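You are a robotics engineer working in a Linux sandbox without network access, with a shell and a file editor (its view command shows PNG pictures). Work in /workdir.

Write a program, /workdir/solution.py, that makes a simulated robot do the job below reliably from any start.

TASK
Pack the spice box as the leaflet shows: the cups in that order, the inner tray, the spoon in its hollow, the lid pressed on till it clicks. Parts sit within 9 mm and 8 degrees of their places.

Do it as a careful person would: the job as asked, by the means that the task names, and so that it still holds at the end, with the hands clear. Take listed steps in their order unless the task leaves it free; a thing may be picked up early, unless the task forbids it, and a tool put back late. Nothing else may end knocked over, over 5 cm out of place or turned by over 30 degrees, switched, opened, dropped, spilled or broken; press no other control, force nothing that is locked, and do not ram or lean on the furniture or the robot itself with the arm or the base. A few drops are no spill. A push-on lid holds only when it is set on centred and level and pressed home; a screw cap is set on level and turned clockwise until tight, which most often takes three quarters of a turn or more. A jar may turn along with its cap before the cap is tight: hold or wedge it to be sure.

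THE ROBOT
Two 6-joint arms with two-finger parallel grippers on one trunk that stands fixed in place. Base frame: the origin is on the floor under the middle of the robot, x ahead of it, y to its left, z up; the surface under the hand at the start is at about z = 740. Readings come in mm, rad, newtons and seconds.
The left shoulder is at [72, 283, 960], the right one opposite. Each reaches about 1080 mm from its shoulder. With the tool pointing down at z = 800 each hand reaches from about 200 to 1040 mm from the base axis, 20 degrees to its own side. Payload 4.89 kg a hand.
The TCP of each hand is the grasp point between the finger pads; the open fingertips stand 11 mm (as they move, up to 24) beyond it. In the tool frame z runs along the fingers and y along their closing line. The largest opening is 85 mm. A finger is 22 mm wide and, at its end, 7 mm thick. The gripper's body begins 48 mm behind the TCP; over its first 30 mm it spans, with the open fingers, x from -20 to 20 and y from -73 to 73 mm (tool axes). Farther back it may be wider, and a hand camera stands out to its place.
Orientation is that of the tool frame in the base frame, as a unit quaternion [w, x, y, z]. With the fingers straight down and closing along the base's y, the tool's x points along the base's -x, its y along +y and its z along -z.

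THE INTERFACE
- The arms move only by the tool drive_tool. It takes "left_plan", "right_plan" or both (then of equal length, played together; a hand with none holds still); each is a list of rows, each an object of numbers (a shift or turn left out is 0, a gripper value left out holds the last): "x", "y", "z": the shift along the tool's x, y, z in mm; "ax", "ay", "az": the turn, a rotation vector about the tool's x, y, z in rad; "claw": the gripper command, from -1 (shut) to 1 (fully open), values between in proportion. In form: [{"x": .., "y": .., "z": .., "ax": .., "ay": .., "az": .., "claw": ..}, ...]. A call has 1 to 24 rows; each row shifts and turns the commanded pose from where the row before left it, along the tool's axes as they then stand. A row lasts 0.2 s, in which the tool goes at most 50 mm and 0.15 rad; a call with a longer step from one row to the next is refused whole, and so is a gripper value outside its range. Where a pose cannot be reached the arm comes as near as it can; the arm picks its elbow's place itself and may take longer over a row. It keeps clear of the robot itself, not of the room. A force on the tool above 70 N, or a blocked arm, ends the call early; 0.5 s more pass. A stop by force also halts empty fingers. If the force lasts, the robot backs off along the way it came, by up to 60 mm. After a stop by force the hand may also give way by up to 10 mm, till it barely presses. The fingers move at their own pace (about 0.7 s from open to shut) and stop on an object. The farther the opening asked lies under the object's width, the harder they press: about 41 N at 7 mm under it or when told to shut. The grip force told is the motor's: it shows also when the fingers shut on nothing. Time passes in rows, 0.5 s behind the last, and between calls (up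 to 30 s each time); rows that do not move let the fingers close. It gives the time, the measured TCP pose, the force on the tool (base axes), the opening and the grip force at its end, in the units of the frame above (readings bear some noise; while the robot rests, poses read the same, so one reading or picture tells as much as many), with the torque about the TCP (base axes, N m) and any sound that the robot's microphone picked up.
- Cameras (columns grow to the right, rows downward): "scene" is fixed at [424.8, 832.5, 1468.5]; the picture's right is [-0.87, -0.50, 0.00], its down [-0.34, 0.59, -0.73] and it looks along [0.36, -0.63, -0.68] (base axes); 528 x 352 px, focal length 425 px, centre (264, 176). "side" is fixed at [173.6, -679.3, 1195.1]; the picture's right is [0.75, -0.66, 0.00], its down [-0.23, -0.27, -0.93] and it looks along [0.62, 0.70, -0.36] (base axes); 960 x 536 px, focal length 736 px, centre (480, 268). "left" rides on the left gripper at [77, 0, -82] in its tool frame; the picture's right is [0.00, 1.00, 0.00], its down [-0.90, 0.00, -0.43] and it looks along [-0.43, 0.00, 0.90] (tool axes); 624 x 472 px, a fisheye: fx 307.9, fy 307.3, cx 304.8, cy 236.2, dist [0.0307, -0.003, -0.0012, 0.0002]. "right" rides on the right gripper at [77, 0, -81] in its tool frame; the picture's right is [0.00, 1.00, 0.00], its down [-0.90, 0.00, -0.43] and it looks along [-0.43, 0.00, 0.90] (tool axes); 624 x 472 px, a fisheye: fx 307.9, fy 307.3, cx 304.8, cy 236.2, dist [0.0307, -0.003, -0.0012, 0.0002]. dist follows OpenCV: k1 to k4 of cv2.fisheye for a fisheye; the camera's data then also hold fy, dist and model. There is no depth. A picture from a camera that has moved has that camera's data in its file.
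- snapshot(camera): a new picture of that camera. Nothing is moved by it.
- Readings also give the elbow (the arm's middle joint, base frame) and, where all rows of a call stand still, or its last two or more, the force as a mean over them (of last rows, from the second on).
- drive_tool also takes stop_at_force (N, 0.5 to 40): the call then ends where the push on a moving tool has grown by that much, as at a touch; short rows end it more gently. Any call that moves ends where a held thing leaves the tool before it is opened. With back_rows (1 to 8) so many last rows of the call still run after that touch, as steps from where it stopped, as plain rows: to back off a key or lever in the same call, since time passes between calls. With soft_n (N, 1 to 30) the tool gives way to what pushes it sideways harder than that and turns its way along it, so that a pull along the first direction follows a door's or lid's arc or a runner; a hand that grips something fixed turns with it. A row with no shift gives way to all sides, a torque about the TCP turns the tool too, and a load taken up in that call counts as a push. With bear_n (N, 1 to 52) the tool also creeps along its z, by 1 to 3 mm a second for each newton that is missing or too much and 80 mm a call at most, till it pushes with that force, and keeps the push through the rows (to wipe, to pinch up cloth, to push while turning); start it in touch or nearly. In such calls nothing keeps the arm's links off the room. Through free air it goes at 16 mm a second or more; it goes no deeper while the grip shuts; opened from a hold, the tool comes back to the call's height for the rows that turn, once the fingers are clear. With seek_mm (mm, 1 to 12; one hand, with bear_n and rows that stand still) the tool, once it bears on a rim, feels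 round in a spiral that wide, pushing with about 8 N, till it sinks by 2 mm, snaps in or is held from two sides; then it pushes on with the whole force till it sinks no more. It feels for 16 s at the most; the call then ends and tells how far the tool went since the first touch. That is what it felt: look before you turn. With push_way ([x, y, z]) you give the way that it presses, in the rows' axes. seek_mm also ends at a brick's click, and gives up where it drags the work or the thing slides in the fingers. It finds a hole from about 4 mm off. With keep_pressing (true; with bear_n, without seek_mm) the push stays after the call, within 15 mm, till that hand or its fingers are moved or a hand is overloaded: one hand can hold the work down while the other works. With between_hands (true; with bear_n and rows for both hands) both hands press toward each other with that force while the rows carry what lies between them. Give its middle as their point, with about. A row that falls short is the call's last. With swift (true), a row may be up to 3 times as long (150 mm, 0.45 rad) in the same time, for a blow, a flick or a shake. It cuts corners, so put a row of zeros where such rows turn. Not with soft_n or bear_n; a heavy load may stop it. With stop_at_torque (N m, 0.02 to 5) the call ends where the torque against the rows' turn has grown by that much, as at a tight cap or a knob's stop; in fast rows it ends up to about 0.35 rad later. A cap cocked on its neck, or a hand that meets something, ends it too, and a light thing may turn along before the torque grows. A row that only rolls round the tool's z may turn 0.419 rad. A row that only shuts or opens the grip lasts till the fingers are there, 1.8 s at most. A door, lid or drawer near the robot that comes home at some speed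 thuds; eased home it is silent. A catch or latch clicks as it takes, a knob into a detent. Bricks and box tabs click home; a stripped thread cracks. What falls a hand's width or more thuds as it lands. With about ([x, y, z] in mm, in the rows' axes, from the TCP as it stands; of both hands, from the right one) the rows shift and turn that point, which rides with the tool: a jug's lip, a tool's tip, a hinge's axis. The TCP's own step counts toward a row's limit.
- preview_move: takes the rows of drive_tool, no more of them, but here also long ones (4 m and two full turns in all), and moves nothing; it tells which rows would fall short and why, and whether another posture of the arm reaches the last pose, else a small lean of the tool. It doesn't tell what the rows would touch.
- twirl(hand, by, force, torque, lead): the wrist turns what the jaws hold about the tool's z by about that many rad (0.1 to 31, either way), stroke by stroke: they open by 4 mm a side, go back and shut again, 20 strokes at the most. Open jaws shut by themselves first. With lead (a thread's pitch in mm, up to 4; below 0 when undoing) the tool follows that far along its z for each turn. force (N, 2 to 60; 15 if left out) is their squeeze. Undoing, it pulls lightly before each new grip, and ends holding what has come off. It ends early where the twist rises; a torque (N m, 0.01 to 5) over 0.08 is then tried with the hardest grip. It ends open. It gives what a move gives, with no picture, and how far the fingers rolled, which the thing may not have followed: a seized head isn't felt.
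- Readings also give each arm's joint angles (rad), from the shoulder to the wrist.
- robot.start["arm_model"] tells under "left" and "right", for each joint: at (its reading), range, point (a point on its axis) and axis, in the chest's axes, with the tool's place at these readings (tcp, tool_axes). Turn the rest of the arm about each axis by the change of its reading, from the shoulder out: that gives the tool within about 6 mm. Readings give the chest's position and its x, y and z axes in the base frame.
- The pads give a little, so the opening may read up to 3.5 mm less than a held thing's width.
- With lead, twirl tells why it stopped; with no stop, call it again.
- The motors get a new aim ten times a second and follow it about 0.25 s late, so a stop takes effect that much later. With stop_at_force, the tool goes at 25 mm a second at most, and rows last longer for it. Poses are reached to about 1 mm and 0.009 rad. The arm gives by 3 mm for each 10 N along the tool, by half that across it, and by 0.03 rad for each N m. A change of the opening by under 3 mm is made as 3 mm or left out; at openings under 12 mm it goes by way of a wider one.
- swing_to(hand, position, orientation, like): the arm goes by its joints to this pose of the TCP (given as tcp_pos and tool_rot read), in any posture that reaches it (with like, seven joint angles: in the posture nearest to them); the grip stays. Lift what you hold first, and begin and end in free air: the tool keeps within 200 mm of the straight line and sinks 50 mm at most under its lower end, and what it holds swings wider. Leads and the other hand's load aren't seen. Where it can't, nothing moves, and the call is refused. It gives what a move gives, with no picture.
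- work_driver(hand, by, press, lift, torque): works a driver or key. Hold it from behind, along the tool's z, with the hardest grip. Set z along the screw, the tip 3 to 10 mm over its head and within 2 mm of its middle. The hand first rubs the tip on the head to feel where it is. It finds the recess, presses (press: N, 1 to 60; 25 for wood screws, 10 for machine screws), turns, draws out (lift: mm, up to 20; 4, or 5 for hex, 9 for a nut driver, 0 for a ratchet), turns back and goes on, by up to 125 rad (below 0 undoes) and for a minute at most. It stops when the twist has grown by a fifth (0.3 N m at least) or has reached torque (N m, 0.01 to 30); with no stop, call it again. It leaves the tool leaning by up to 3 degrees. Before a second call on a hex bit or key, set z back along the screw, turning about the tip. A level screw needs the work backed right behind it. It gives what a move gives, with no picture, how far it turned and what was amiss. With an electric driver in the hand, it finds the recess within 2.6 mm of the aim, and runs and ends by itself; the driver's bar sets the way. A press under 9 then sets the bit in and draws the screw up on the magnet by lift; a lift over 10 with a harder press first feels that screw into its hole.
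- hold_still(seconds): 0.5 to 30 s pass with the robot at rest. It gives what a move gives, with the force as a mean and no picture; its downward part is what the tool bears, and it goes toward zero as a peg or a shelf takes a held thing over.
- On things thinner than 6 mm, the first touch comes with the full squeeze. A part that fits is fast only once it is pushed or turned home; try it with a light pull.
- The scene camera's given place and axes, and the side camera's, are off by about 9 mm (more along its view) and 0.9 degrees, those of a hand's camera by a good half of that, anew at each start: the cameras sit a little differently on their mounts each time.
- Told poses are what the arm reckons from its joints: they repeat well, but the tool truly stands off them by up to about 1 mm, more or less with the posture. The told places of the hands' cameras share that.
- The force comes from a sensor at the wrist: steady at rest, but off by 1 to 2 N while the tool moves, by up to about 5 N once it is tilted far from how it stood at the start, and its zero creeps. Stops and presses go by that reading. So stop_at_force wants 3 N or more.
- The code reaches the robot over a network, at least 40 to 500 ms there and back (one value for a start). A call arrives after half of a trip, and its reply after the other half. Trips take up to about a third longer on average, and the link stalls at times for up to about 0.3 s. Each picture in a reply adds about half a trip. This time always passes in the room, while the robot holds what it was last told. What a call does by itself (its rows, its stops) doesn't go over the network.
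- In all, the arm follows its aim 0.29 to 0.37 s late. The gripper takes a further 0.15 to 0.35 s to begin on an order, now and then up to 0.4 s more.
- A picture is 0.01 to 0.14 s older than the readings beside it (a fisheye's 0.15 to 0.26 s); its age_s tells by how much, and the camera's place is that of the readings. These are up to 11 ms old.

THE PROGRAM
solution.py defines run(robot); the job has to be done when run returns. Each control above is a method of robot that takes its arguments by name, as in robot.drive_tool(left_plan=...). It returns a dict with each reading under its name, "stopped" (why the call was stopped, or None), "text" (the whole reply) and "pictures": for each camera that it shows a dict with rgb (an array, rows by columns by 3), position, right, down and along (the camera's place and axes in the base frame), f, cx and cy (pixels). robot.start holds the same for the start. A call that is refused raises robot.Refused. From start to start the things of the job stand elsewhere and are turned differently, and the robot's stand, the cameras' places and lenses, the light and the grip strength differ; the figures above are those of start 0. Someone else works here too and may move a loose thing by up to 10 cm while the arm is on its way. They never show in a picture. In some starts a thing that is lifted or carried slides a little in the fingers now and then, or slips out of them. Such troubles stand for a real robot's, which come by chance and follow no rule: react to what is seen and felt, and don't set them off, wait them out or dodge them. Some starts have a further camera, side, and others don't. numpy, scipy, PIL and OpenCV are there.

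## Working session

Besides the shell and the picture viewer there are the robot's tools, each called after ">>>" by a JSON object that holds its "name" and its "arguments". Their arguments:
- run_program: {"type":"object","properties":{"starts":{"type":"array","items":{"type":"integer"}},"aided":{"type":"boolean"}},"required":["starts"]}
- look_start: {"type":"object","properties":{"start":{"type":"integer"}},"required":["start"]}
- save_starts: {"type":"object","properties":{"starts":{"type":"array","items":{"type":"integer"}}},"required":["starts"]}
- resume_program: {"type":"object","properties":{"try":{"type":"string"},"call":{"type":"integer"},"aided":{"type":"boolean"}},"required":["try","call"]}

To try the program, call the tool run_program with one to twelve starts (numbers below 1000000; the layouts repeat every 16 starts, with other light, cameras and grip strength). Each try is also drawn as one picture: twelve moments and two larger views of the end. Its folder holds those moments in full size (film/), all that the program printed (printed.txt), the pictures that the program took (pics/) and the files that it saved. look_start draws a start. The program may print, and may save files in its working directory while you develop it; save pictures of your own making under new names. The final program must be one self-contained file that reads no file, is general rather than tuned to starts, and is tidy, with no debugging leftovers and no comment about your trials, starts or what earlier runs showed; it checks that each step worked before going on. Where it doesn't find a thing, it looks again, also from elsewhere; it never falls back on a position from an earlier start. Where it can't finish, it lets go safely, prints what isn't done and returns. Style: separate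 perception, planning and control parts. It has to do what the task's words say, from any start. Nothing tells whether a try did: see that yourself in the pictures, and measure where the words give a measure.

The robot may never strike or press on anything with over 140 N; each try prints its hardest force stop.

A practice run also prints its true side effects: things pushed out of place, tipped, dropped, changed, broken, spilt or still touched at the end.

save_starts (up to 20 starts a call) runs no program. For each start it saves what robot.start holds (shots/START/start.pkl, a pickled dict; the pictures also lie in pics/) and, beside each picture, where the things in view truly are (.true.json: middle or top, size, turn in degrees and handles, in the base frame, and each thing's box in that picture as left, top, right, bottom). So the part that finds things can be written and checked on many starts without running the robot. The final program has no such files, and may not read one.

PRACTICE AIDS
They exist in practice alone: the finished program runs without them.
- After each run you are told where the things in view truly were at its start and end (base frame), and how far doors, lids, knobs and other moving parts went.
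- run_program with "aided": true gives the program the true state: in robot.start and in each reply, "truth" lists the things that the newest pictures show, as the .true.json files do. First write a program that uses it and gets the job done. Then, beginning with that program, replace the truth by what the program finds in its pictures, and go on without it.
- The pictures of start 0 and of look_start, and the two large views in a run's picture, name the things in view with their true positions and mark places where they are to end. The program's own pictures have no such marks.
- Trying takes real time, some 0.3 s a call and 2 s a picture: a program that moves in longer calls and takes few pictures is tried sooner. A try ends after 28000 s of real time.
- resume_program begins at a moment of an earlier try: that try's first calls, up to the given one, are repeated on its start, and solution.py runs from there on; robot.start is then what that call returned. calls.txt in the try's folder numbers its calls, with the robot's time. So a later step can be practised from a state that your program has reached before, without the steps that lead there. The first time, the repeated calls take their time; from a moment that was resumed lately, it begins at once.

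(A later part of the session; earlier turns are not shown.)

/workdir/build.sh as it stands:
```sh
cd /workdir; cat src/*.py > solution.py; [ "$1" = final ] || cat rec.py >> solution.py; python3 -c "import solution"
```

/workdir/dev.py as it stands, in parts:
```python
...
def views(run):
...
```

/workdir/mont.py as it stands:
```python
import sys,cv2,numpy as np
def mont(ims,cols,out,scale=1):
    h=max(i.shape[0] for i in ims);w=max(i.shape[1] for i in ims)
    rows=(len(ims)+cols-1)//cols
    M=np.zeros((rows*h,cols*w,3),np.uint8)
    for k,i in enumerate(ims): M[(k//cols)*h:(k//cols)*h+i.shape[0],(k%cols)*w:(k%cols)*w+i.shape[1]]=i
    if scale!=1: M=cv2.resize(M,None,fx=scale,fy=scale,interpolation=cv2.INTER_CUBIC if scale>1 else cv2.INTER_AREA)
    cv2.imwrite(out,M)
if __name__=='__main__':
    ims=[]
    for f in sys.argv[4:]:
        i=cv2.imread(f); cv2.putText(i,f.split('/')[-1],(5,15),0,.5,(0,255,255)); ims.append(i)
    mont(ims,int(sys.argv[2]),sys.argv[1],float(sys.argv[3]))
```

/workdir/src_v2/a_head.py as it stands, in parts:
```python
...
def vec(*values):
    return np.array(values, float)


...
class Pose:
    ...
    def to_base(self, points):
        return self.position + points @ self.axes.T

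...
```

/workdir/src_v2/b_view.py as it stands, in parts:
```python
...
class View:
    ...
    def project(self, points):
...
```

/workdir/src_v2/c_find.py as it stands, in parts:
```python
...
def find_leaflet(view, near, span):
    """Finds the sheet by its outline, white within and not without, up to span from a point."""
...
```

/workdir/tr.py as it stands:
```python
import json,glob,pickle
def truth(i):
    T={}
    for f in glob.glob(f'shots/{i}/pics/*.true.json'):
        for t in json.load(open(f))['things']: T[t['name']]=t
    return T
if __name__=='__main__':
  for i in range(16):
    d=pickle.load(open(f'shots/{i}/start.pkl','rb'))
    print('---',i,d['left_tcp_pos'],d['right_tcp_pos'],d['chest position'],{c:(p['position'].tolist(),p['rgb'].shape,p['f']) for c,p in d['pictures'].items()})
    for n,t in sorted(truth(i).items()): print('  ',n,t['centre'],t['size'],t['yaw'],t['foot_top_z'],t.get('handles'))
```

View /workdir/runs/012_start202/film.png

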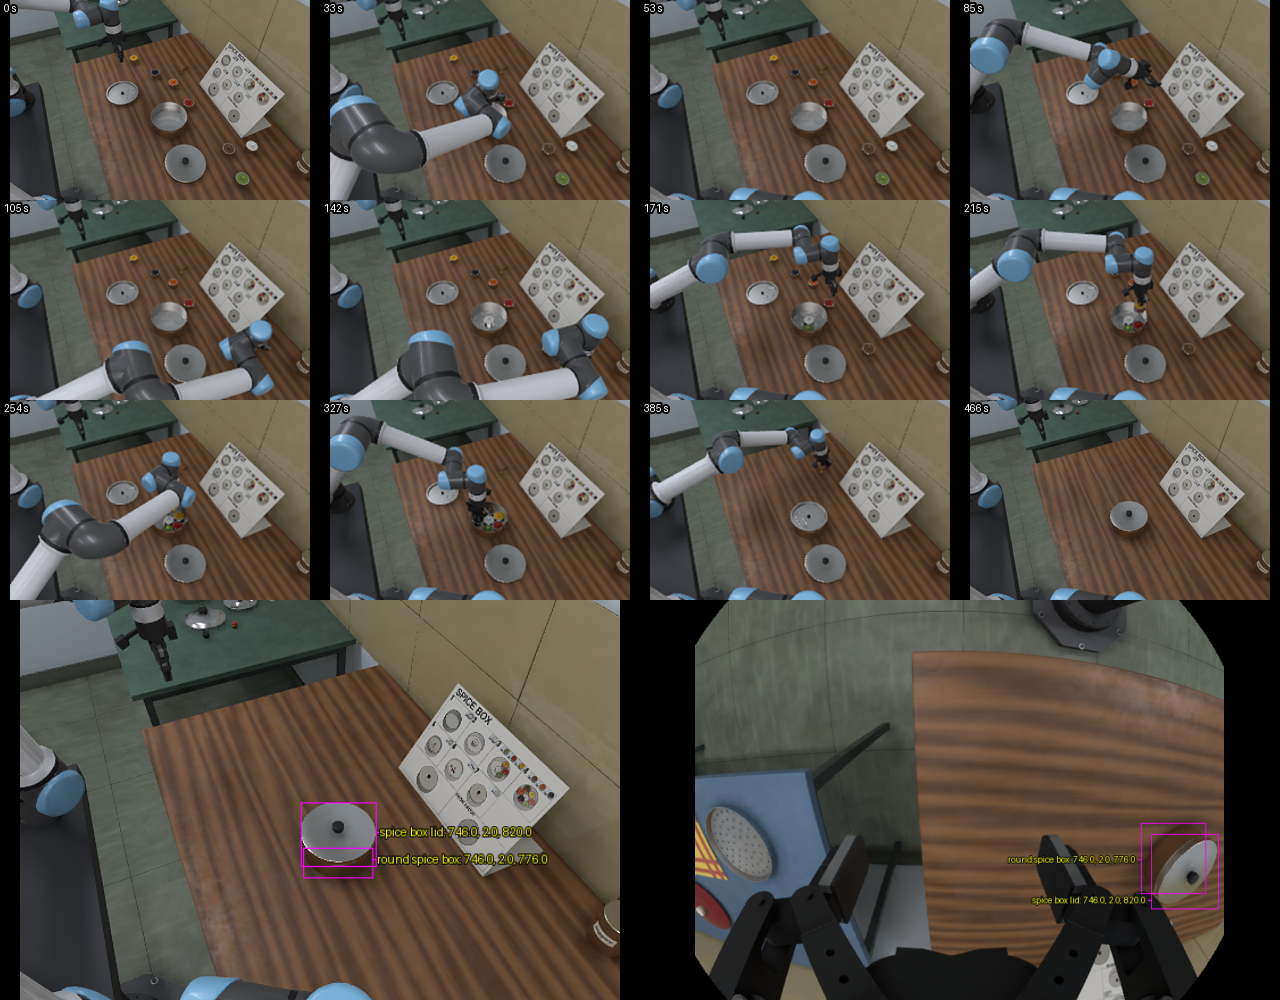

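```bash
cd /workdir && ls shots | head -30; ls shots/0 shots/0/pics; python3 -c "
import json
d=json.load(open('shots/0/pics/000_scene.true.json'))
print(json.dumps(d)[:3000])"; cat dev.py; cat ev.sh; cat sv.py
```

```text
0
1
10
11
12
13
14
15
2
3
4
5
6
7
8
9
shots/0:
pics
start.pkl

shots/0/pics:
000_left.json
000_left.png
000_left.true.json
000_right.json
000_right.png
000_right.true.json
000_scene.json
000_scene.png
000_scene.true.json
000_side.json
000_side.png
000_side.true.json
{"time_s": 0.0, "things": [{"name": "round spice box", "centre": [765.0, 116.0, 776.0], "size": [185.0, 185.0, 72.0], "yaw": -79.0, "tilt": 0, "foot_top_z": [740.0, 812.0], "box": [248, 130, 323, 200]}, {"name": "white salt cup", "centre": [801.0, -374.0, 764.0], "size": [57.0, 57.0, 49.0], "yaw": -177.0, "tilt": 0, "foot_top_z": [740.0, 789.0], "handles": [[801.0, -374.0, 783.0]], "box": [334, 70, 352, 88]}, {"name": "yellow turmeric cup", "centre": [732.0, 534.0, 764.0], "size": [57.0, 57.0, 49.0], "yaw": 99.0, "tilt": 0, "foot_top_z": [740.0, 789.0], "handles": [[732.0, 534.0, 783.0]], "box": [181, 288, 214, 325]}, {"name": "red chilli powder cup", "centre": [993.0, -150.0, 764.0], "size": [57.0, 57.0, 49.0], "yaw": 7.0, "tilt": 0, "foot_top_z": [740.0, 789.0], "handles": [[993.0, -150.0, 783.0]], "box": [249, 86, 268, 105]}, {"name": "green fennel seed cup", "centre": [906.0, -379.0, 764.0], "size": [57.0, 57.0, 49.0], "yaw": -158.0, "tilt": 0, "foot_top_z": [740.0, 789.0], "handles": [[906.0, -379.0, 783.0]], "box": [305, 62, 323, 80]}, {"name": "black mustard seed cup", "centre": [973.0, 397.0, 764.0], "size": [57.0, 57.0, 49.0], "yaw": -67.0, "tilt": 0, "foot_top_z": [740.0, 789.0], "handles": [[973.0, 397.0, 783.0]], "box": [132, 197, 160, 225]}, {"name": "orange sambar powder cup",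 "centre": [835.0, 453.0, 764.0], "size": [57.0, 57.0, 49.0], "yaw": -172.0, "tilt": 0, "foot_top_z": [740.0, 789.0], "handles": [[835.0, 453.0, 783.0]], "box": [165, 237, 195, 269]}, {"name": "brown cumin cup", "centre": [944.0, 69.0, 764.0], "size": [57.0, 57.0, 49.0], "yaw": -2.0, "tilt": 0, "foot_top_z": [740.0, 789.0], "handles": [[944.0, 69.0, 783.0]], "box": [224, 127, 245, 149]}, {"name": "inner tray", "centre": [692.0, 351.0, 749.0], "size": [185.0, 185.0, 18.0], "yaw": 179.0, "tilt": 0, "foot_top_z": [740.0, 758.0], "handles": [[692.0, 351.0, 752.0]], "box": [220, 213, 309, 285]}, {"name": "spice spoon", "centre": [966.0, 508.0, 745.0], "size": [80.0, 22.0, 10.0], "yaw": -122.0, "tilt": 0, "foot_top_z": [740.0, 750.0], "box": [95, 241, 134, 260]}, {"name": "spice box lid", "centre": [722.0, -153.0, 759.0], "size": [194.0, 194.0, 38.0], "yaw": -18.0, "tilt": 0, "foot_top_z": [740.0, 778.0], "handles": [[722.0, -153.0, 771.0]], "box": [307, 103, 372, 146]}]}
import glob,pickle,numpy as np,cv2,time,sys
exec(''.join(open(f).read() for f in sorted(glob.glob('/workdir/src/*.py'))))
from mont import mont
np.set_printoptions(suppress=True,precision=2,linewidth=200)
def short(n):
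    return n.split()[0] if n.endswith('cup') else n.split()[-1]
def oldviews(f):
    out=[]
    for l in pickle.load(open(f,'rb')):
        for h,p in l['pictures'].items():
            if h not in SIDES: continue
            r=l['last'];q=r[h+'_tool_rot']
            v=View(p,Pose.from_axes(r[h+'_tcp_pos'],Rotation.from_quat([*q[1:],q[0]]).as_matrix()),r[h+'_gripper_width'])
            v.T={short(t['name']):t for t in l.get('truth',[])};v.side=h;v.tag=l['tag'];out.append(v)
    return out
def bgr(v): return np.ascontiguousarray(v.picture['rgb'][...,::-1])
def draw(im,v,P,col=(0,255,0)):
    for u in v.project(P).reshape(-1,2): cv2.circle(im,(int(round(u[0])),int(round(u[1]))),0,col,-1)
def views(run):
    out=[]
    L=pickle.load(open(glob.glob(f'/workdir/runs/{run}/log.pkl')[0],'rb'))
    M={l['side']:l['mount'] for l in L}
    for l in L:
        p=dict(l['picture']);p['rgb']=cv2.imdecode(p['rgb'],1)
        v=View(p,Pose(*l['tool']),l['opening'],M[l['side']]);v.side=l['side'];v.call=l['call']
        v.T={short(t['name']):t for t in l['truth'] or []};out.append(v)
    return out
# ev.sh RUNNUMBER : events of each try
for d in /workdir/runs/$1_start*; do echo "--- $(basename $d) $(tail -1 $d/trace.txt)"; grep -n '^!!' $d/trace.txt | cut -c1-${2:-150} | head -${3:-14}; done
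from dev import *
V=views(sys.argv[1]);ims=[]
for i in eval('['+sys.argv[4]+']'):
    im=bgr(V[i]);cv2.putText(im,str(i),(5,30),0,1,(0,255,255),2);ims.append(im)
mont(ims,int(sys.argv[2]),'v/a.png',float(sys.argv[3]))
```

```bash
cd /workdir && ls runs | tail -30; ls runs/012_start202 runs/012_start202/pics | head -40; cat lf.py | head -40; ls v
```

```text
004_start8
004_start9
005_start0
006_start0
007_start0
008_start0
009_start100
009_start101
009_start102
009_start103
009_start104
009_start105
010_start101
010_start103
010_start104
010_start106
010_start107
010_start108
010_start109
010_start110
011_start112
011_start113
011_start114
011_start116
011_start117
011_start119
012_start200
012_start201
012_start202
012_start203
runs/012_start202:
calls.txt
film
film.png
pics
printed.txt
solution.py

runs/012_start202/pics:
000_left.json
000_left.png
000_right.json
000_right.png
000_scene.json
000_scene.png
000_side.json
000_side.png
003_left.json
003_left.png
006_left.json
006_left.png
008_left.json
008_left.png
010_left.json
010_left.png
014_right.json
014_right.png
016_right.json
016_right.png
019_right.json
019_right.png
021_right.json
021_right.png
024_right.json
024_right.png
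026_right.json
026_right.png
029_right.json
029_right.png
031_right.json
import pickle,numpy as np,cv2
from tr import truth
out=[]
for i in range(16):
    d=pickle.load(open(f'shots/{i}/start.pkl','rb'))
    p=d['pictures']['side']
    by=truth(i)['round spice box']['centre'][1]
    # plane
    u,v=np.meshgrid(np.linspace(330,-330,480),np.linspace(450,-50,364))
    P=np.stack([1040+v*np.sin(.7),by*0.7+20+u,740+v*np.cos(.7)],-1)-p['position']
    z=P@p['along']
    X=(P@p['right']/z*p['f']+p['cx']).astype('f4');Y=(P@p['down']/z*p['f']+p['cy']).astype('f4')
    out.append(cv2.remap(p['rgb'],X,Y,cv2.INTER_CUBIC))
M=np.vstack([np.hstack(out[r*4:r*4+4]) for r in range(4)])
cv2.imwrite('v/a.png',M[...,::-1])
a.png
b.png
scene0.png
scene1.png
```

```bash
cd /workdir && cat > lf2.py <<'E'
from dev import *
V=views('010_start110')
for i,v in enumerate(V[:25]): print(i,v.side,v.tool.position,round(v.tool.yaw),round(v.tool.tilt))
i=[i for i,v in enumerate(V[:30]) if v.tool.tilt>45][-1]
v=V[i]
lf=find_leaflet(v,v.tool.position+vec(100,0,0),300)
print(lf.foot,lf.yaw)
u,w=np.meshgrid(np.arange(-215,215,0.3),np.arange(305,-5,-0.3))
im=cv2.remap(v.picture['rgb'],v.project(lf.to_base(np.stack([u,w],-1))).astype('f4'),None,cv2.INTER_CUBIC)
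cv2.imwrite('v/a.png',im[...,::-1])
E
python3 lf2.py
```

```text
0 left [ 689.7  430.3 1050. ] 0 0
1 left [ 689.4  119.8 1050.2] 0 0
2 left [ 859.8  129.9 1049.5] -10 10
3 left [ 900.4  450.2 1050. ] 0 10
4 right [ 690.1 -429.5 1049.8] 0 0
5 right [ 689.6 -119.9 1049.5] 0 0
6 right [ 860. -130. 1050.] 10 10
7 right [ 899.8 -450.5 1050.5] 0 10
8 right [683.1  88.4 911.8] -112 -25
9 right [729.8 114.6 961.7] -42 0
10 right [694.9  84.7 886.5] 38 0
11 right [656.   77.1 891.4] 158 0
12 right [746.3 117.2 961.6] 89 15
13 left [694.4  67.9 911.1] -180 -25
14 left [737.1  34.1 961.7] -110 0
15 left [696.2  54.5 886.7] -30 0
16 left [674.2  86.6 891.6] 90 0
17 left [745.3  18.8 961.3] 20 15
18 left [ 795.    66.8 1030.3] 0 50
19 left [ 959.7  -45.3 1060.1] 2 50
20 left [699.6  67.7 894.9] 2 0
21 right [ 745.8 -370.8  894.8] 0 0
22 right [ 747.2 -371.1  821.6] 0 0
23 right [ 746.8 -372.   895.5] 0 0
24 right [675.   67.5 896.1] 0 0
[1017.9   15.3  744. ] 1.0
```

View /workdir/v/a.png

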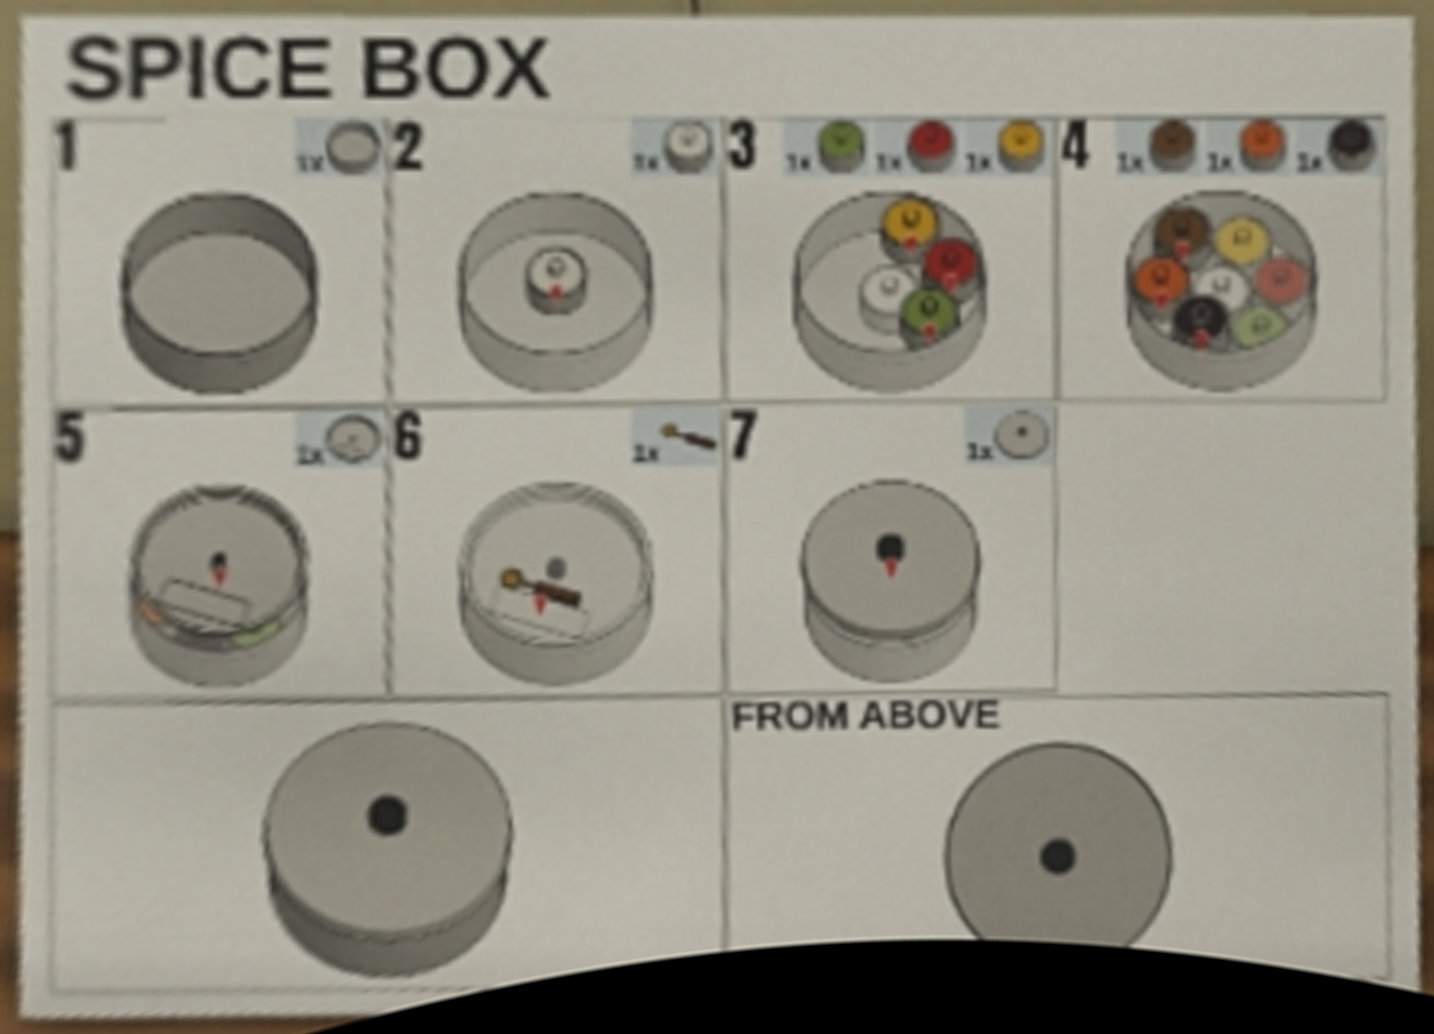

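```bash
cd /workdir && cp solution.py final_v2.py && bash build.sh
```

```text
(no output)
```

>>> {"name": "run_program", "arguments": {"starts": [204,205,206,207,208,209,210,211,212,213,214,215], "aided": true}}

```text
start 204: the program ran to its end; ended at 488 s after 254 calls; force stops 0; side effects: none; picture: runs/013_start204/film.png
truly, at the start (base frame, mm): round spice box middle [660.0, -142.0, 776.0], turned 139.0 degrees; white salt cup middle [903.0, -485.0, 764.0], turned -129.0 degrees; yellow turmeric cup middle [766.0, 309.0, 764.0], turned -120.0 degrees; red chilli powder cup middle [948.0, -189.0, 764.0], turned 42.0 degrees; green fennel seed cup middle [967.0, -303.0, 764.0], turned -47.0 degrees; black mustard seed cup middle [868.0, 225.0, 764.0], turned -58.0 degrees; orange sambar powder cup middle [998.0, -40.0, 764.0], turned -6.0 degrees; brown cumin cup middle [864.0, -41.0, 764.0], turned 99.0 degrees; inner tray middle [621.0, 130.0, 749.0], turned 87.0 degrees; spice spoon middle [803.0, 64.0, 745.0], turned -30.0 degrees; spice box lid middle [658.0, -398.0, 759.0], turned -88.0 degrees
truly, at the end (base frame, mm): round spice box middle [659.0, -142.0, 776.0], turned 139.0 degrees; white salt cup middle [659.0, -143.0, 768.0], turned -129.0 degrees; yellow turmeric cup middle [719.0, -142.0, 768.0], turned -120.0 degrees; red chilli powder cup middle [690.0, -194.0, 768.0], turned 32.0 degrees; green fennel seed cup middle [630.0, -193.0, 768.0], turned -157.0 degrees; black mustard seed cup middle [600.0, -142.0, 768.0], turned -58.0 degrees; orange sambar powder cup middle [630.0, -90.0, 768.0], turned 54.0 degrees; brown cumin cup middle [690.0, -91.0, 768.0], turned 98.0 degrees; inner tray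 middle [660.0, -142.0, 805.0], turned -91.0 degrees; spice spoon middle [615.0, -141.0, 804.0], turned -90.0 degrees; spice box lid middle [659.0, -142.0, 820.0], turned -89.0 degrees

start 205: the program ran to its end; ended at 550 s after 252 calls; force stops 0; side effects: none; picture: runs/013_start205/film.png
truly, at the start (base frame, mm): round spice box middle [712.0, 180.0, 776.0], turned -179.0 degrees; white salt cup middle [914.0, 39.0, 764.0], turned 89.0 degrees; yellow turmeric cup middle [875.0, 125.0, 764.0], turned 146.0 degrees; red chilli powder cup middle [926.0, 297.0, 764.0], turned -74.0 degrees; green fennel seed cup middle [1079.0, -205.0, 764.0], turned -145.0 degrees; black mustard seed cup middle [880.0, 212.0, 764.0], turned 7.0 degrees; orange sambar powder cup middle [975.0, 454.0, 764.0], turned -137.0 degrees; brown cumin cup middle [843.0, -55.0, 764.0], turned 161.0 degrees; inner tray middle [752.0, 388.0, 749.0], turned -93.0 degrees; spice spoon middle [931.0, 579.0, 745.0], turned -165.0 degrees; spice box lid middle [663.0, -75.0, 759.0], turned -87.0 degrees
truly, at the end (base frame, mm): round spice box middle [712.0, 180.0, 776.0], turned -179.0 degrees; white salt cup middle [711.0, 181.0, 768.0], turned 89.0 degrees; yellow turmeric cup middle [771.0, 181.0, 768.0], turned 146.0 degrees; red chilli powder cup middle [741.0, 130.0, 768.0], turned -75.0 degrees; green fennel seed cup middle [683.0, 129.0, 768.0], turned 124.0 degrees; black mustard seed cup middle [653.0, 180.0, 768.0], turned 7.0 degrees; orange sambar powder cup middle [683.0, 231.0, 768.0], turned -47.0 degrees; brown cumin cup middle [742.0, 231.0, 768.0], turned -159.0 degrees; inner tray middle [711.0, 180.0, 805.0], turned -90.0 degrees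; spice spoon middle [665.0, 179.0, 804.0], turned -90.0 degrees; spice box lid middle [712.0, 180.0, 820.0], turned -87.0 degrees

start 206: the program ran to its end; ended at 539 s after 289 calls; force stops 0; side effects: none; picture: runs/013_start206/film.png
truly, at the start (base frame, mm): round spice box middle [674.0, 66.0, 776.0], turned -101.0 degrees; white salt cup middle [748.0, -372.0, 764.0], turned -176.0 degrees; yellow turmeric cup middle [952.0, 318.0, 764.0], turned -149.0 degrees; red chilli powder cup middle [837.0, -116.0, 764.0], turned -127.0 degrees; green fennel seed cup middle [917.0, -230.0, 764.0], turned -100.0 degrees; black mustard seed cup middle [920.0, 195.0, 764.0], turned 66.0 degrees; orange sambar powder cup middle [931.0, -27.0, 764.0], turned -161.0 degrees; brown cumin cup middle [1035.0, -317.0, 764.0], turned 42.0 degrees; inner tray middle [629.0, 291.0, 749.0], turned -89.0 degrees; spice spoon middle [930.0, 501.0, 745.0], turned 55.0 degrees; spice box lid middle [669.0, -191.0, 759.0], turned -97.0 degrees
truly, at the end (base frame, mm): round spice box middle [675.0, 67.0, 776.0], turned -101.0 degrees; white salt cup middle [674.0, 67.0, 768.0], turned -176.0 degrees; yellow turmeric cup middle [733.0, 66.0, 768.0], turned -150.0 degrees; red chilli powder cup middle [703.0, 16.0, 768.0], turned -128.0 degrees; green fennel seed cup middle [644.0, 16.0, 768.0], turned -101.0 degrees; black mustard seed cup middle [615.0, 68.0, 768.0], turned 64.0 degrees; orange sambar powder cup middle [645.0, 120.0, 768.0], turned -161.0 degrees; brown cumin cup middle [705.0, 120.0, 768.0], turned 61.0 degrees; inner tray middle [674.0, 67.0, 805.0], turned -90.0 degrees; spice spoon middle [629.0, 68.0, 804.0], turned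 -88.0 degrees; spice box lid middle [675.0, 67.0, 820.0], turned -97.0 degrees

start 207: the program ran to its end; ended at 498 s after 243 calls; force stops 0; side effects: none; picture: runs/013_start207/film.png
truly, at the start (base frame, mm): round spice box middle [670.0, 76.0, 776.0], turned -88.0 degrees; white salt cup middle [962.0, -151.0, 764.0], turned -48.0 degrees; yellow turmeric cup middle [841.0, 603.0, 764.0], turned -38.0 degrees; red chilli powder cup middle [986.0, 15.0, 764.0], turned -57.0 degrees; green fennel seed cup middle [786.0, -290.0, 764.0], turned -167.0 degrees; black mustard seed cup middle [856.0, 480.0, 764.0], turned 155.0 degrees; orange sambar powder cup middle [950.0, 263.0, 764.0], turned 36.0 degrees; brown cumin cup middle [870.0, 145.0, 764.0], turned -59.0 degrees; inner tray middle [710.0, 314.0, 749.0], turned 97.0 degrees; spice spoon middle [613.0, 472.0, 745.0], turned 9.0 degrees; spice box lid middle [740.0, -133.0, 759.0], turned -91.0 degrees
truly, at the end (base frame, mm): round spice box middle [669.0, 76.0, 776.0], turned -88.0 degrees; white salt cup middle [669.0, 77.0, 768.0], turned -46.0 degrees; yellow turmeric cup middle [728.0, 76.0, 768.0], turned -39.0 degrees; red chilli powder cup middle [699.0, 25.0, 768.0], turned -67.0 degrees; green fennel seed cup middle [640.0, 25.0, 768.0], turned -167.0 degrees; black mustard seed cup middle [609.0, 76.0, 768.0], turned 144.0 degrees; orange sambar powder cup middle [640.0, 127.0, 768.0], turned 36.0 degrees; brown cumin cup middle [699.0, 128.0, 768.0], turned -59.0 degrees; inner tray middle [669.0, 75.0, 805.0], turned -90.0 degrees; spice spoon middle [622.0, 77.0, 804.0], turned -90.0 degrees; spice box lid middle [669.0, 76.0, 820.0], turned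 -87.0 degrees

start 208: the program ran to its end; ended at 481 s after 242 calls; force stops 0; side effects: none; picture: runs/013_start208/film.png
truly, at the start (base frame, mm): round spice box middle [765.0, 116.0, 776.0], turned -79.0 degrees; white salt cup middle [801.0, -374.0, 764.0], turned -177.0 degrees; yellow turmeric cup middle [732.0, 534.0, 764.0], turned 99.0 degrees; red chilli powder cup middle [993.0, -150.0, 764.0], turned 7.0 degrees; green fennel seed cup middle [906.0, -379.0, 764.0], turned -158.0 degrees; black mustard seed cup middle [973.0, 397.0, 764.0], turned -67.0 degrees; orange sambar powder cup middle [835.0, 453.0, 764.0], turned -172.0 degrees; brown cumin cup middle [944.0, 69.0, 764.0], turned -2.0 degrees; inner tray middle [692.0, 351.0, 749.0], turned 179.0 degrees; spice spoon middle [966.0, 508.0, 745.0], turned -122.0 degrees; spice box lid middle [722.0, -153.0, 759.0], turned -18.0 degrees
truly, at the end (base frame, mm): round spice box middle [764.0, 116.0, 776.0], turned -79.0 degrees; white salt cup middle [763.0, 116.0, 768.0], turned -177.0 degrees; yellow turmeric cup middle [823.0, 117.0, 768.0], turned 99.0 degrees; red chilli powder cup middle [795.0, 64.0, 768.0], turned -33.0 degrees; green fennel seed cup middle [735.0, 65.0, 768.0], turned -158.0 degrees; black mustard seed cup middle [704.0, 115.0, 768.0], turned -77.0 degrees; orange sambar powder cup middle [734.0, 165.0, 768.0], turned -172.0 degrees; brown cumin cup middle [793.0, 167.0, 768.0], turned 47.0 degrees; inner tray middle [764.0, 116.0, 805.0], turned -90.0 degrees; spice spoon middle [718.0, 117.0, 804.0], turned -90.0 degrees; spice box lid middle [764.0, 116.0, 820.0], turned -17.0 degrees

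start 209: the program ran to its end; ended at 754 s after 386 calls; force stops 0; side effects: none; picture: runs/013_start209/film.png
truly, at the start (base frame, mm): round spice box middle [703.0, 163.0, 776.0], turned -4.0 degrees; white salt cup middle [731.0, -305.0, 764.0], turned 27.0 degrees; yellow turmeric cup middle [887.0, 406.0, 764.0], turned -39.0 degrees; red chilli powder cup middle [968.0, -49.0, 764.0], turned -157.0 degrees; green fennel seed cup middle [907.0, -206.0, 764.0], turned -153.0 degrees; black mustard seed cup middle [968.0, 240.0, 764.0], turned -160.0 degrees; orange sambar powder cup middle [911.0, 138.0, 764.0], turned -55.0 degrees; brown cumin cup middle [815.0, -34.0, 764.0], turned -85.0 degrees; inner tray middle [639.0, 438.0, 749.0], turned 48.0 degrees; spice spoon middle [892.0, 530.0, 745.0], turned 163.0 degrees; spice box lid middle [627.0, -90.0, 759.0], turned -125.0 degrees
truly, at the end (base frame, mm): round spice box middle [703.0, 164.0, 776.0], turned -4.0 degrees; white salt cup middle [704.0, 164.0, 768.0], turned 38.0 degrees; yellow turmeric cup middle [763.0, 164.0, 768.0], turned -47.0 degrees; red chilli powder cup middle [733.0, 113.0, 768.0], turned -137.0 degrees; green fennel seed cup middle [673.0, 113.0, 768.0], turned -153.0 degrees; black mustard seed cup middle [645.0, 164.0, 768.0], turned -159.0 degrees; orange sambar powder cup middle [674.0, 214.0, 768.0], turned -55.0 degrees; brown cumin cup middle [733.0, 215.0, 768.0], turned -131.0 degrees; inner tray middle [704.0, 164.0, 805.0], turned -90.0 degrees; spice spoon middle [659.0, 164.0, 804.0], turned -88.0 degrees; spice box lid middle [703.0, 164.0, 820.0], turned -125.0 degrees

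start 210: the program ran to its end; ended at 506 s after 247 calls; force stops 0; side effects: none; picture: runs/013_start210/film.png
truly, at the start (base frame, mm): round spice box middle [703.0, 174.0, 776.0], turned -13.0 degrees; white salt cup middle [863.0, -1.0, 764.0], turned 67.0 degrees; yellow turmeric cup middle [926.0, 545.0, 764.0], turned -6.0 degrees; red chilli powder cup middle [972.0, -134.0, 764.0], turned -98.0 degrees; green fennel seed cup middle [914.0, -250.0, 764.0], turned -34.0 degrees; black mustard seed cup middle [891.0, 93.0, 764.0], turned 40.0 degrees; orange sambar powder cup middle [949.0, 182.0, 764.0], turned -94.0 degrees; brown cumin cup middle [712.0, -360.0, 764.0], turned -64.0 degrees; inner tray middle [690.0, 437.0, 749.0], turned 179.0 degrees; spice spoon middle [916.0, 310.0, 745.0], turned 33.0 degrees; spice box lid middle [633.0, -132.0, 759.0], turned -123.0 degrees
truly, at the end (base frame, mm): round spice box middle [703.0, 174.0, 776.0], turned -13.0 degrees; white salt cup middle [703.0, 175.0, 768.0], turned 67.0 degrees; yellow turmeric cup middle [762.0, 174.0, 768.0], turned -6.0 degrees; red chilli powder cup middle [732.0, 124.0, 768.0], turned -148.0 degrees; green fennel seed cup middle [674.0, 124.0, 768.0], turned -34.0 degrees; black mustard seed cup middle [643.0, 175.0, 768.0], turned 40.0 degrees; orange sambar powder cup middle [674.0, 225.0, 768.0], turned -95.0 degrees; brown cumin cup middle [733.0, 226.0, 768.0], turned -64.0 degrees; inner tray middle [703.0, 174.0, 805.0], turned -90.0 degrees; spice spoon middle [657.0, 175.0, 804.0], turned -91.0 degrees; spice box lid middle [703.0, 174.0, 820.0], turned -123.0 degrees

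start 211: the program ran to its end; ended at 528 s after 249 calls; force stops 0; side effects: none; picture: runs/013_start211/film.png
truly, at the start (base frame, mm): round spice box middle [728.0, -37.0, 776.0], turned -171.0 degrees; white salt cup middle [782.0, -500.0, 764.0], turned -55.0 degrees; yellow turmeric cup middle [734.0, 382.0, 764.0], turned 143.0 degrees; red chilli powder cup middle [843.0, 174.0, 764.0], turned 164.0 degrees; green fennel seed cup middle [857.0, -251.0, 764.0], turned 77.0 degrees; black mustard seed cup middle [990.0, 306.0, 764.0], turned -5.0 degrees; orange sambar powder cup middle [905.0, -144.0, 764.0], turned -28.0 degrees; brown cumin cup middle [887.0, -401.0, 764.0], turned -23.0 degrees; inner tray middle [664.0, 187.0, 749.0], turned -2.0 degrees; spice spoon middle [978.0, -38.0, 745.0], turned 2.0 degrees; spice box lid middle [644.0, -295.0, 759.0], turned 112.0 degrees
truly, at the end (base frame, mm): round spice box middle [728.0, -37.0, 776.0], turned -171.0 degrees; white salt cup middle [728.0, -36.0, 768.0], turned -55.0 degrees; yellow turmeric cup middle [787.0, -38.0, 768.0], turned 143.0 degrees; red chilli powder cup middle [758.0, -88.0, 768.0], turned 163.0 degrees; green fennel seed cup middle [699.0, -87.0, 768.0], turned 75.0 degrees; black mustard seed cup middle [669.0, -37.0, 768.0], turned -155.0 degrees; orange sambar powder cup middle [698.0, 15.0, 768.0], turned -29.0 degrees; brown cumin cup middle [758.0, 14.0, 768.0], turned -24.0 degrees; inner tray middle [728.0, -36.0, 805.0], turned -91.0 degrees; spice spoon middle [682.0, -36.0, 804.0], turned -90.0 degrees; spice box lid middle [728.0, -37.0, 820.0], turned 112.0 degrees

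start 212: the program ran to its end; ended at 495 s after 262 calls; force stops 0; side effects: none; picture: runs/013_start212/film.png
truly, at the start (base frame, mm): round spice box middle [652.0, -58.0, 776.0], turned 84.0 degrees; white salt cup middle [801.0, -475.0, 764.0], turned 140.0 degrees; yellow turmeric cup middle [1009.0, 347.0, 764.0], turned -145.0 degrees; red chilli powder cup middle [846.0, -117.0, 764.0], turned -179.0 degrees; green fennel seed cup middle [976.0, -413.0, 764.0], turned -55.0 degrees; black mustard seed cup middle [891.0, 31.0, 764.0], turned 1.0 degrees; orange sambar powder cup middle [944.0, 205.0, 764.0], turned 85.0 degrees; brown cumin cup middle [957.0, -227.0, 764.0], turned -176.0 degrees; inner tray middle [700.0, 187.0, 749.0], turned -88.0 degrees; spice spoon middle [856.0, 389.0, 745.0], turned -67.0 degrees; spice box lid middle [716.0, -300.0, 759.0], turned -12.0 degrees
truly, at the end (base frame, mm): round spice box middle [652.0, -58.0, 776.0], turned 84.0 degrees; white salt cup middle [652.0, -58.0, 768.0], turned 140.0 degrees; yellow turmeric cup middle [710.0, -58.0, 768.0], turned -145.0 degrees; red chilli powder cup middle [681.0, -108.0, 768.0], turned -179.0 degrees; green fennel seed cup middle [622.0, -108.0, 768.0], turned -154.0 degrees; black mustard seed cup middle [592.0, -58.0, 768.0], turned 2.0 degrees; orange sambar powder cup middle [622.0, -7.0, 768.0], turned 175.0 degrees; brown cumin cup middle [681.0, -6.0, 768.0], turned -146.0 degrees; inner tray middle [651.0, -58.0, 805.0], turned -90.0 degrees; spice spoon middle [605.0, -57.0, 804.0], turned -89.0 degrees; spice box lid middle [652.0, -58.0, 820.0], turned -12.0 degrees

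start 213: the program ran to its end; ended at 151 s after 71 calls; force stops 0; side effects: none; picture: runs/013_start213/film.png
truly, at the start (base frame, mm): round spice box middle [683.0, 87.0, 776.0], turned 173.0 degrees; white salt cup middle [895.0, -278.0, 764.0], turned 171.0 degrees; yellow turmeric cup middle [832.0, 245.0, 764.0], turned -90.0 degrees; red chilli powder cup middle [883.0, -109.0, 764.0], turned -153.0 degrees; green fennel seed cup middle [791.0, -450.0, 764.0], turned -125.0 degrees; black mustard seed cup middle [844.0, 409.0, 764.0], turned -128.0 degrees; orange sambar powder cup middle [913.0, 5.0, 764.0], turned -96.0 degrees; brown cumin cup middle [664.0, -330.0, 764.0], turned 136.0 degrees; inner tray middle [650.0, 370.0, 749.0], turned -17.0 degrees; spice spoon middle [908.0, 533.0, 745.0], turned -40.0 degrees; spice box lid middle [706.0, -151.0, 759.0], turned -104.0 degrees
truly, at the end (base frame, mm): round spice box middle [683.0, 87.0, 776.0], turned 173.0 degrees; white salt cup middle [895.0, -278.0, 764.0], turned 171.0 degrees; yellow turmeric cup middle [832.0, 245.0, 764.0], turned -90.0 degrees; red chilli powder cup middle [883.0, -109.0, 764.0], turned -153.0 degrees; green fennel seed cup middle [791.0, -450.0, 764.0], turned -125.0 degrees; black mustard seed cup middle [844.0, 409.0, 764.0], turned -128.0 degrees; orange sambar powder cup middle [913.0, 5.0, 764.0], turned -96.0 degrees; brown cumin cup middle [664.0, -330.0, 764.0], turned 136.0 degrees; inner tray middle [650.0, 370.0, 749.0], turned -17.0 degrees; spice spoon middle [908.0, 533.0, 745.0], turned -40.0 degrees; spice box lid middle [706.0, -151.0, 759.0], turned -104.0 degrees

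start 214: the program ran to its end; ended at 513 s after 256 calls; force stops 0; side effects: none; picture: runs/013_start214/film.png
truly, at the start (base frame, mm): round spice box middle [680.0, 79.0, 776.0], turned -8.0 degrees; white salt cup middle [921.0, -284.0, 764.0], turned -143.0 degrees; yellow turmeric cup middle [862.0, 341.0, 764.0], turned -108.0 degrees; red chilli powder cup middle [927.0, -13.0, 764.0], turned -141.0 degrees; green fennel seed cup middle [733.0, -379.0, 764.0], turned -127.0 degrees; black mustard seed cup middle [907.0, 254.0, 764.0], turned 4.0 degrees; orange sambar powder cup middle [865.0, 87.0, 764.0], turned -39.0 degrees; brown cumin cup middle [930.0, -152.0, 764.0], turned -80.0 degrees; inner tray middle [686.0, 328.0, 749.0], turned -62.0 degrees; spice spoon middle [970.0, 270.0, 745.0], turned 100.0 degrees; spice box lid middle [710.0, -187.0, 759.0], turned -90.0 degrees
truly, at the end (base frame, mm): round spice box middle [680.0, 80.0, 776.0], turned -8.0 degrees; white salt cup middle [679.0, 81.0, 768.0], turned -148.0 degrees; yellow turmeric cup middle [739.0, 78.0, 768.0], turned -108.0 degrees; red chilli powder cup middle [709.0, 30.0, 768.0], turned 159.0 degrees; green fennel seed cup middle [649.0, 28.0, 768.0], turned -127.0 degrees; black mustard seed cup middle [621.0, 79.0, 768.0], turned 5.0 degrees; orange sambar powder cup middle [650.0, 130.0, 768.0], turned -39.0 degrees; brown cumin cup middle [710.0, 131.0, 768.0], turned -80.0 degrees; inner tray middle [680.0, 80.0, 805.0], turned -90.0 degrees; spice spoon middle [633.0, 79.0, 804.0], turned -89.0 degrees; spice box lid middle [680.0, 80.0, 820.0], turned -90.0 degrees

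start 215: the program ran to its end; ended at 503 s after 259 calls; force stops 0; side effects: none; picture: runs/013_start215/film.png
truly, at the start (base frame, mm): round spice box middle [644.0, 128.0, 776.0], turned -173.0 degrees; white salt cup middle [878.0, 178.0, 764.0], turned 142.0 degrees; yellow turmeric cup middle [657.0, 553.0, 764.0], turned -97.0 degrees; red chilli powder cup middle [929.0, 4.0, 764.0], turned 61.0 degrees; green fennel seed cup middle [826.0, 32.0, 764.0], turned -44.0 degrees; black mustard seed cup middle [913.0, 280.0, 764.0], turned -27.0 degrees; orange sambar powder cup middle [945.0, 379.0, 764.0], turned 36.0 degrees; brown cumin cup middle [777.0, -295.0, 764.0], turned 20.0 degrees; inner tray middle [746.0, 368.0, 749.0], turned -93.0 degrees; spice spoon middle [884.0, 539.0, 745.0], turned 176.0 degrees; spice box lid middle [625.0, -107.0, 759.0], turned 178.0 degrees
truly, at the end (base frame, mm): round spice box middle [645.0, 128.0, 776.0], turned -173.0 degrees; white salt cup middle [643.0, 129.0, 768.0], turned 142.0 degrees; yellow turmeric cup middle [703.0, 128.0, 768.0], turned -97.0 degrees; red chilli powder cup middle [675.0, 76.0, 768.0], turned 61.0 degrees; green fennel seed cup middle [615.0, 77.0, 768.0], turned -97.0 degrees; black mustard seed cup middle [585.0, 129.0, 768.0], turned -27.0 degrees; orange sambar powder cup middle [615.0, 180.0, 768.0], turned 33.0 degrees; brown cumin cup middle [675.0, 179.0, 768.0], turned 20.0 degrees; inner tray middle [645.0, 128.0, 805.0], turned -90.0 degrees; spice spoon middle [599.0, 129.0, 804.0], turned -89.0 degrees; spice box lid middle [645.0, 128.0, 820.0], turned 178.0 degrees
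```

```bash
cd /workdir && bash ev.sh 013 150 30
```

```text
--- 013_start204 cpu 49.375289359
255:!! missing ['white', 'black', 'orange', 'brown'] view 62
258:!! found white (660.0 -142.5 778.3 yaw 0.0 lean 0.0 q 1.19) view 63
261:!! found black (600.7 -141.8 778.3 yaw 0.0 lean 0.0 q 1.00) view 64
264:!! found orange (630.4 -89.2 778.3 yaw 0.0 lean 0.0 q 0.98) view 65
267:!! found brown (690.5 -90.2 778.3 yaw 0.0 lean 0.0 q 1.00) view 66
365:!! The spice box is packed and its lid has clicked.
--- 013_start205 cpu 52.005520195
185:!! Looking again: the part slipped out of the fingers.
188:!! found brown (839.1 -65.4 775.0 yaw 0.0 lean 0.0 q 1.00) view 47
365:!! The spice box is packed and its lid has clicked.
--- 013_start206 cpu 61.729349745
207:!! Looking again: the orange cup is not where it was seen.
211:!! found orange (876.5 -70.3 775.0 yaw 0.0 lean 0.0 q 1.00) view 53
297:!! missing ['tray'] view 72
300:!! found tray (673.6 67.0 814.4 yaw -75.0 lean 0.0 q 1.00) view 73
301:!! set_aside tray
421:!! The spice box is packed and its lid has clicked.
--- 013_start207 cpu 49.580229604
349:!! The spice box is packed and its lid has clicked.
--- 013_start208 cpu 42.649662811
348:!! The spice box is packed and its lid has clicked.
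--- 013_start209 cpu 90.818001623
188:!! Looking again: the part slipped out of the fingers.
198:!! found brown (731.1 112.5 778.3 yaw 0.0 lean 0.0 q 0.72) view 51
202:!! missing ['yellow'] view 52
205:!! found yellow (763.6 168.3 778.3 yaw 0.0 lean 0.0 q 0.76) view 53
226:!! Looking again: stopped in row 3 (left hand): the force on the tool changed by as much as was asked; the commanded pose now lies on the row's li
227:!! put_down
236:!! found brown (759.6 161.6 778.3 yaw 0.0 lean 0.0 q 1.00) view 59
240:!! missing ['white', 'yellow', 'red'] view 60
243:!! found white (699.2 170.7 778.3 yaw 0.0 lean 0.0 q 1.16) view 61
246:!! found yellow (735.8 215.3 778.3 yaw 0.0 lean 0.0 q 0.99) view 62
249:!! found red (820.1 299.8 775.0 yaw 0.0 lean 0.0 q 1.00) view 63
251:!! set_aside brown
455:!! Looking again: the part slipped out of the fingers.
459:!! found tray (638.2 437.7 758.4 yaw 48.0 lean 0.0 q 1.00) view 108
561:!! The spice box is packed and its lid has clicked.
--- 013_start210 cpu 48.309382259
353:!! The spice box is packed and its lid has clicked.
--- 013_start211 cpu 48.621638981
96:!! Looking again: the green cup is not where it was seen.
100:!! found green (799.1 -198.5 775.0 yaw 0.0 lean 0.0 q 1.00) view 29
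361:!! The spice box is packed and its lid has clicked.
--- 013_start212 cpu 51.789839725
289:!! Looking again: the spoon is not where it was seen.
293:!! found spoon (849.4 469.3 749.0 yaw -68.0 lean 0.0 q 0.93) view 71
311:!! heard thud
312:!! Looking again: the part slipped out of the fingers.
315:!! found spoon (808.7 282.0 749.0 yaw -165.0 lean 0.0 q 0.85) view 76
383:!! The spice box is packed and its lid has clicked.
--- 013_start213 cpu 37.584675661
86:!! Not finished: the white cup was not found. Not done: white cup, green cup, red cup, yellow cup, brown cup, orange cup, black cup, tray, spoon, l
--- 013_start214 cpu 56.276399335
242:!! Looking again: the part slipped out of the fingers.
245:!! found black (861.9 210.4 775.0 yaw 0.0 lean 0.0 q 1.00) view 60
370:!! The spice box is packed and its lid has clicked.
--- 013_start215 cpu 57.042474839
96:!! Looking again: the green cup is not where it was seen.
100:!! found green (910.9 69.0 775.0 yaw 0.0 lean 0.0 q 1.00) view 29
131:!! missing ['white'] view 36
134:!! found white (643.3 128.4 778.3 yaw 0.0 lean 0.0 q 1.16) view 37
373:!! The spice box is packed and its lid has clicked.
```

```bash
cd /workdir && grep -n 'survey\|calib' runs/013_start213/trace.txt; python3 sv.py 013_start213 2 1 "5,6,7,20"
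```

```text
29:calib right [ 0.63  2.62  2.09 -0.09 -0.15  0.54] (683.0 86.5 812.2 yaw 0.0 lean 0.0 q 1.00)
42:calib left [ -0.56  -2.93 -11.55  -0.64   0.07   0.36] (682.6 86.5 812.2 yaw 0.0 lean 0.0 q 1.00)
43:survey white None
44:survey yellow (829.7 244.4 775.0 yaw 0.0 lean 0.0 q 1.00)
45:survey red (881.1 -109.3 775.0 yaw 0.0 lean 0.0 q 1.00)
46:survey green (789.8 -449.9 775.0 yaw 0.0 lean 0.0 q 1.00)
47:survey black (842.2 407.8 775.0 yaw 0.0 lean 0.0 q 1.00)
48:survey orange (909.3 4.2 775.0 yaw 0.0 lean 0.0 q 1.00)
49:survey brown (663.3 -330.1 775.0 yaw 0.0 lean 0.0 q 1.00)
50:survey box (682.6 86.5 812.2 yaw 0.0 lean 0.0 q 1.00)
51:survey tray (649.0 369.1 758.4 yaw -16.5 lean 0.0 q 1.00)
52:survey spoon (908.0 530.7 749.0 yaw -42.0 lean 0.0 q 0.91)
53:survey lid (704.7 -151.9 755.0 yaw 0.0 lean 0.0 q 1.00)
```

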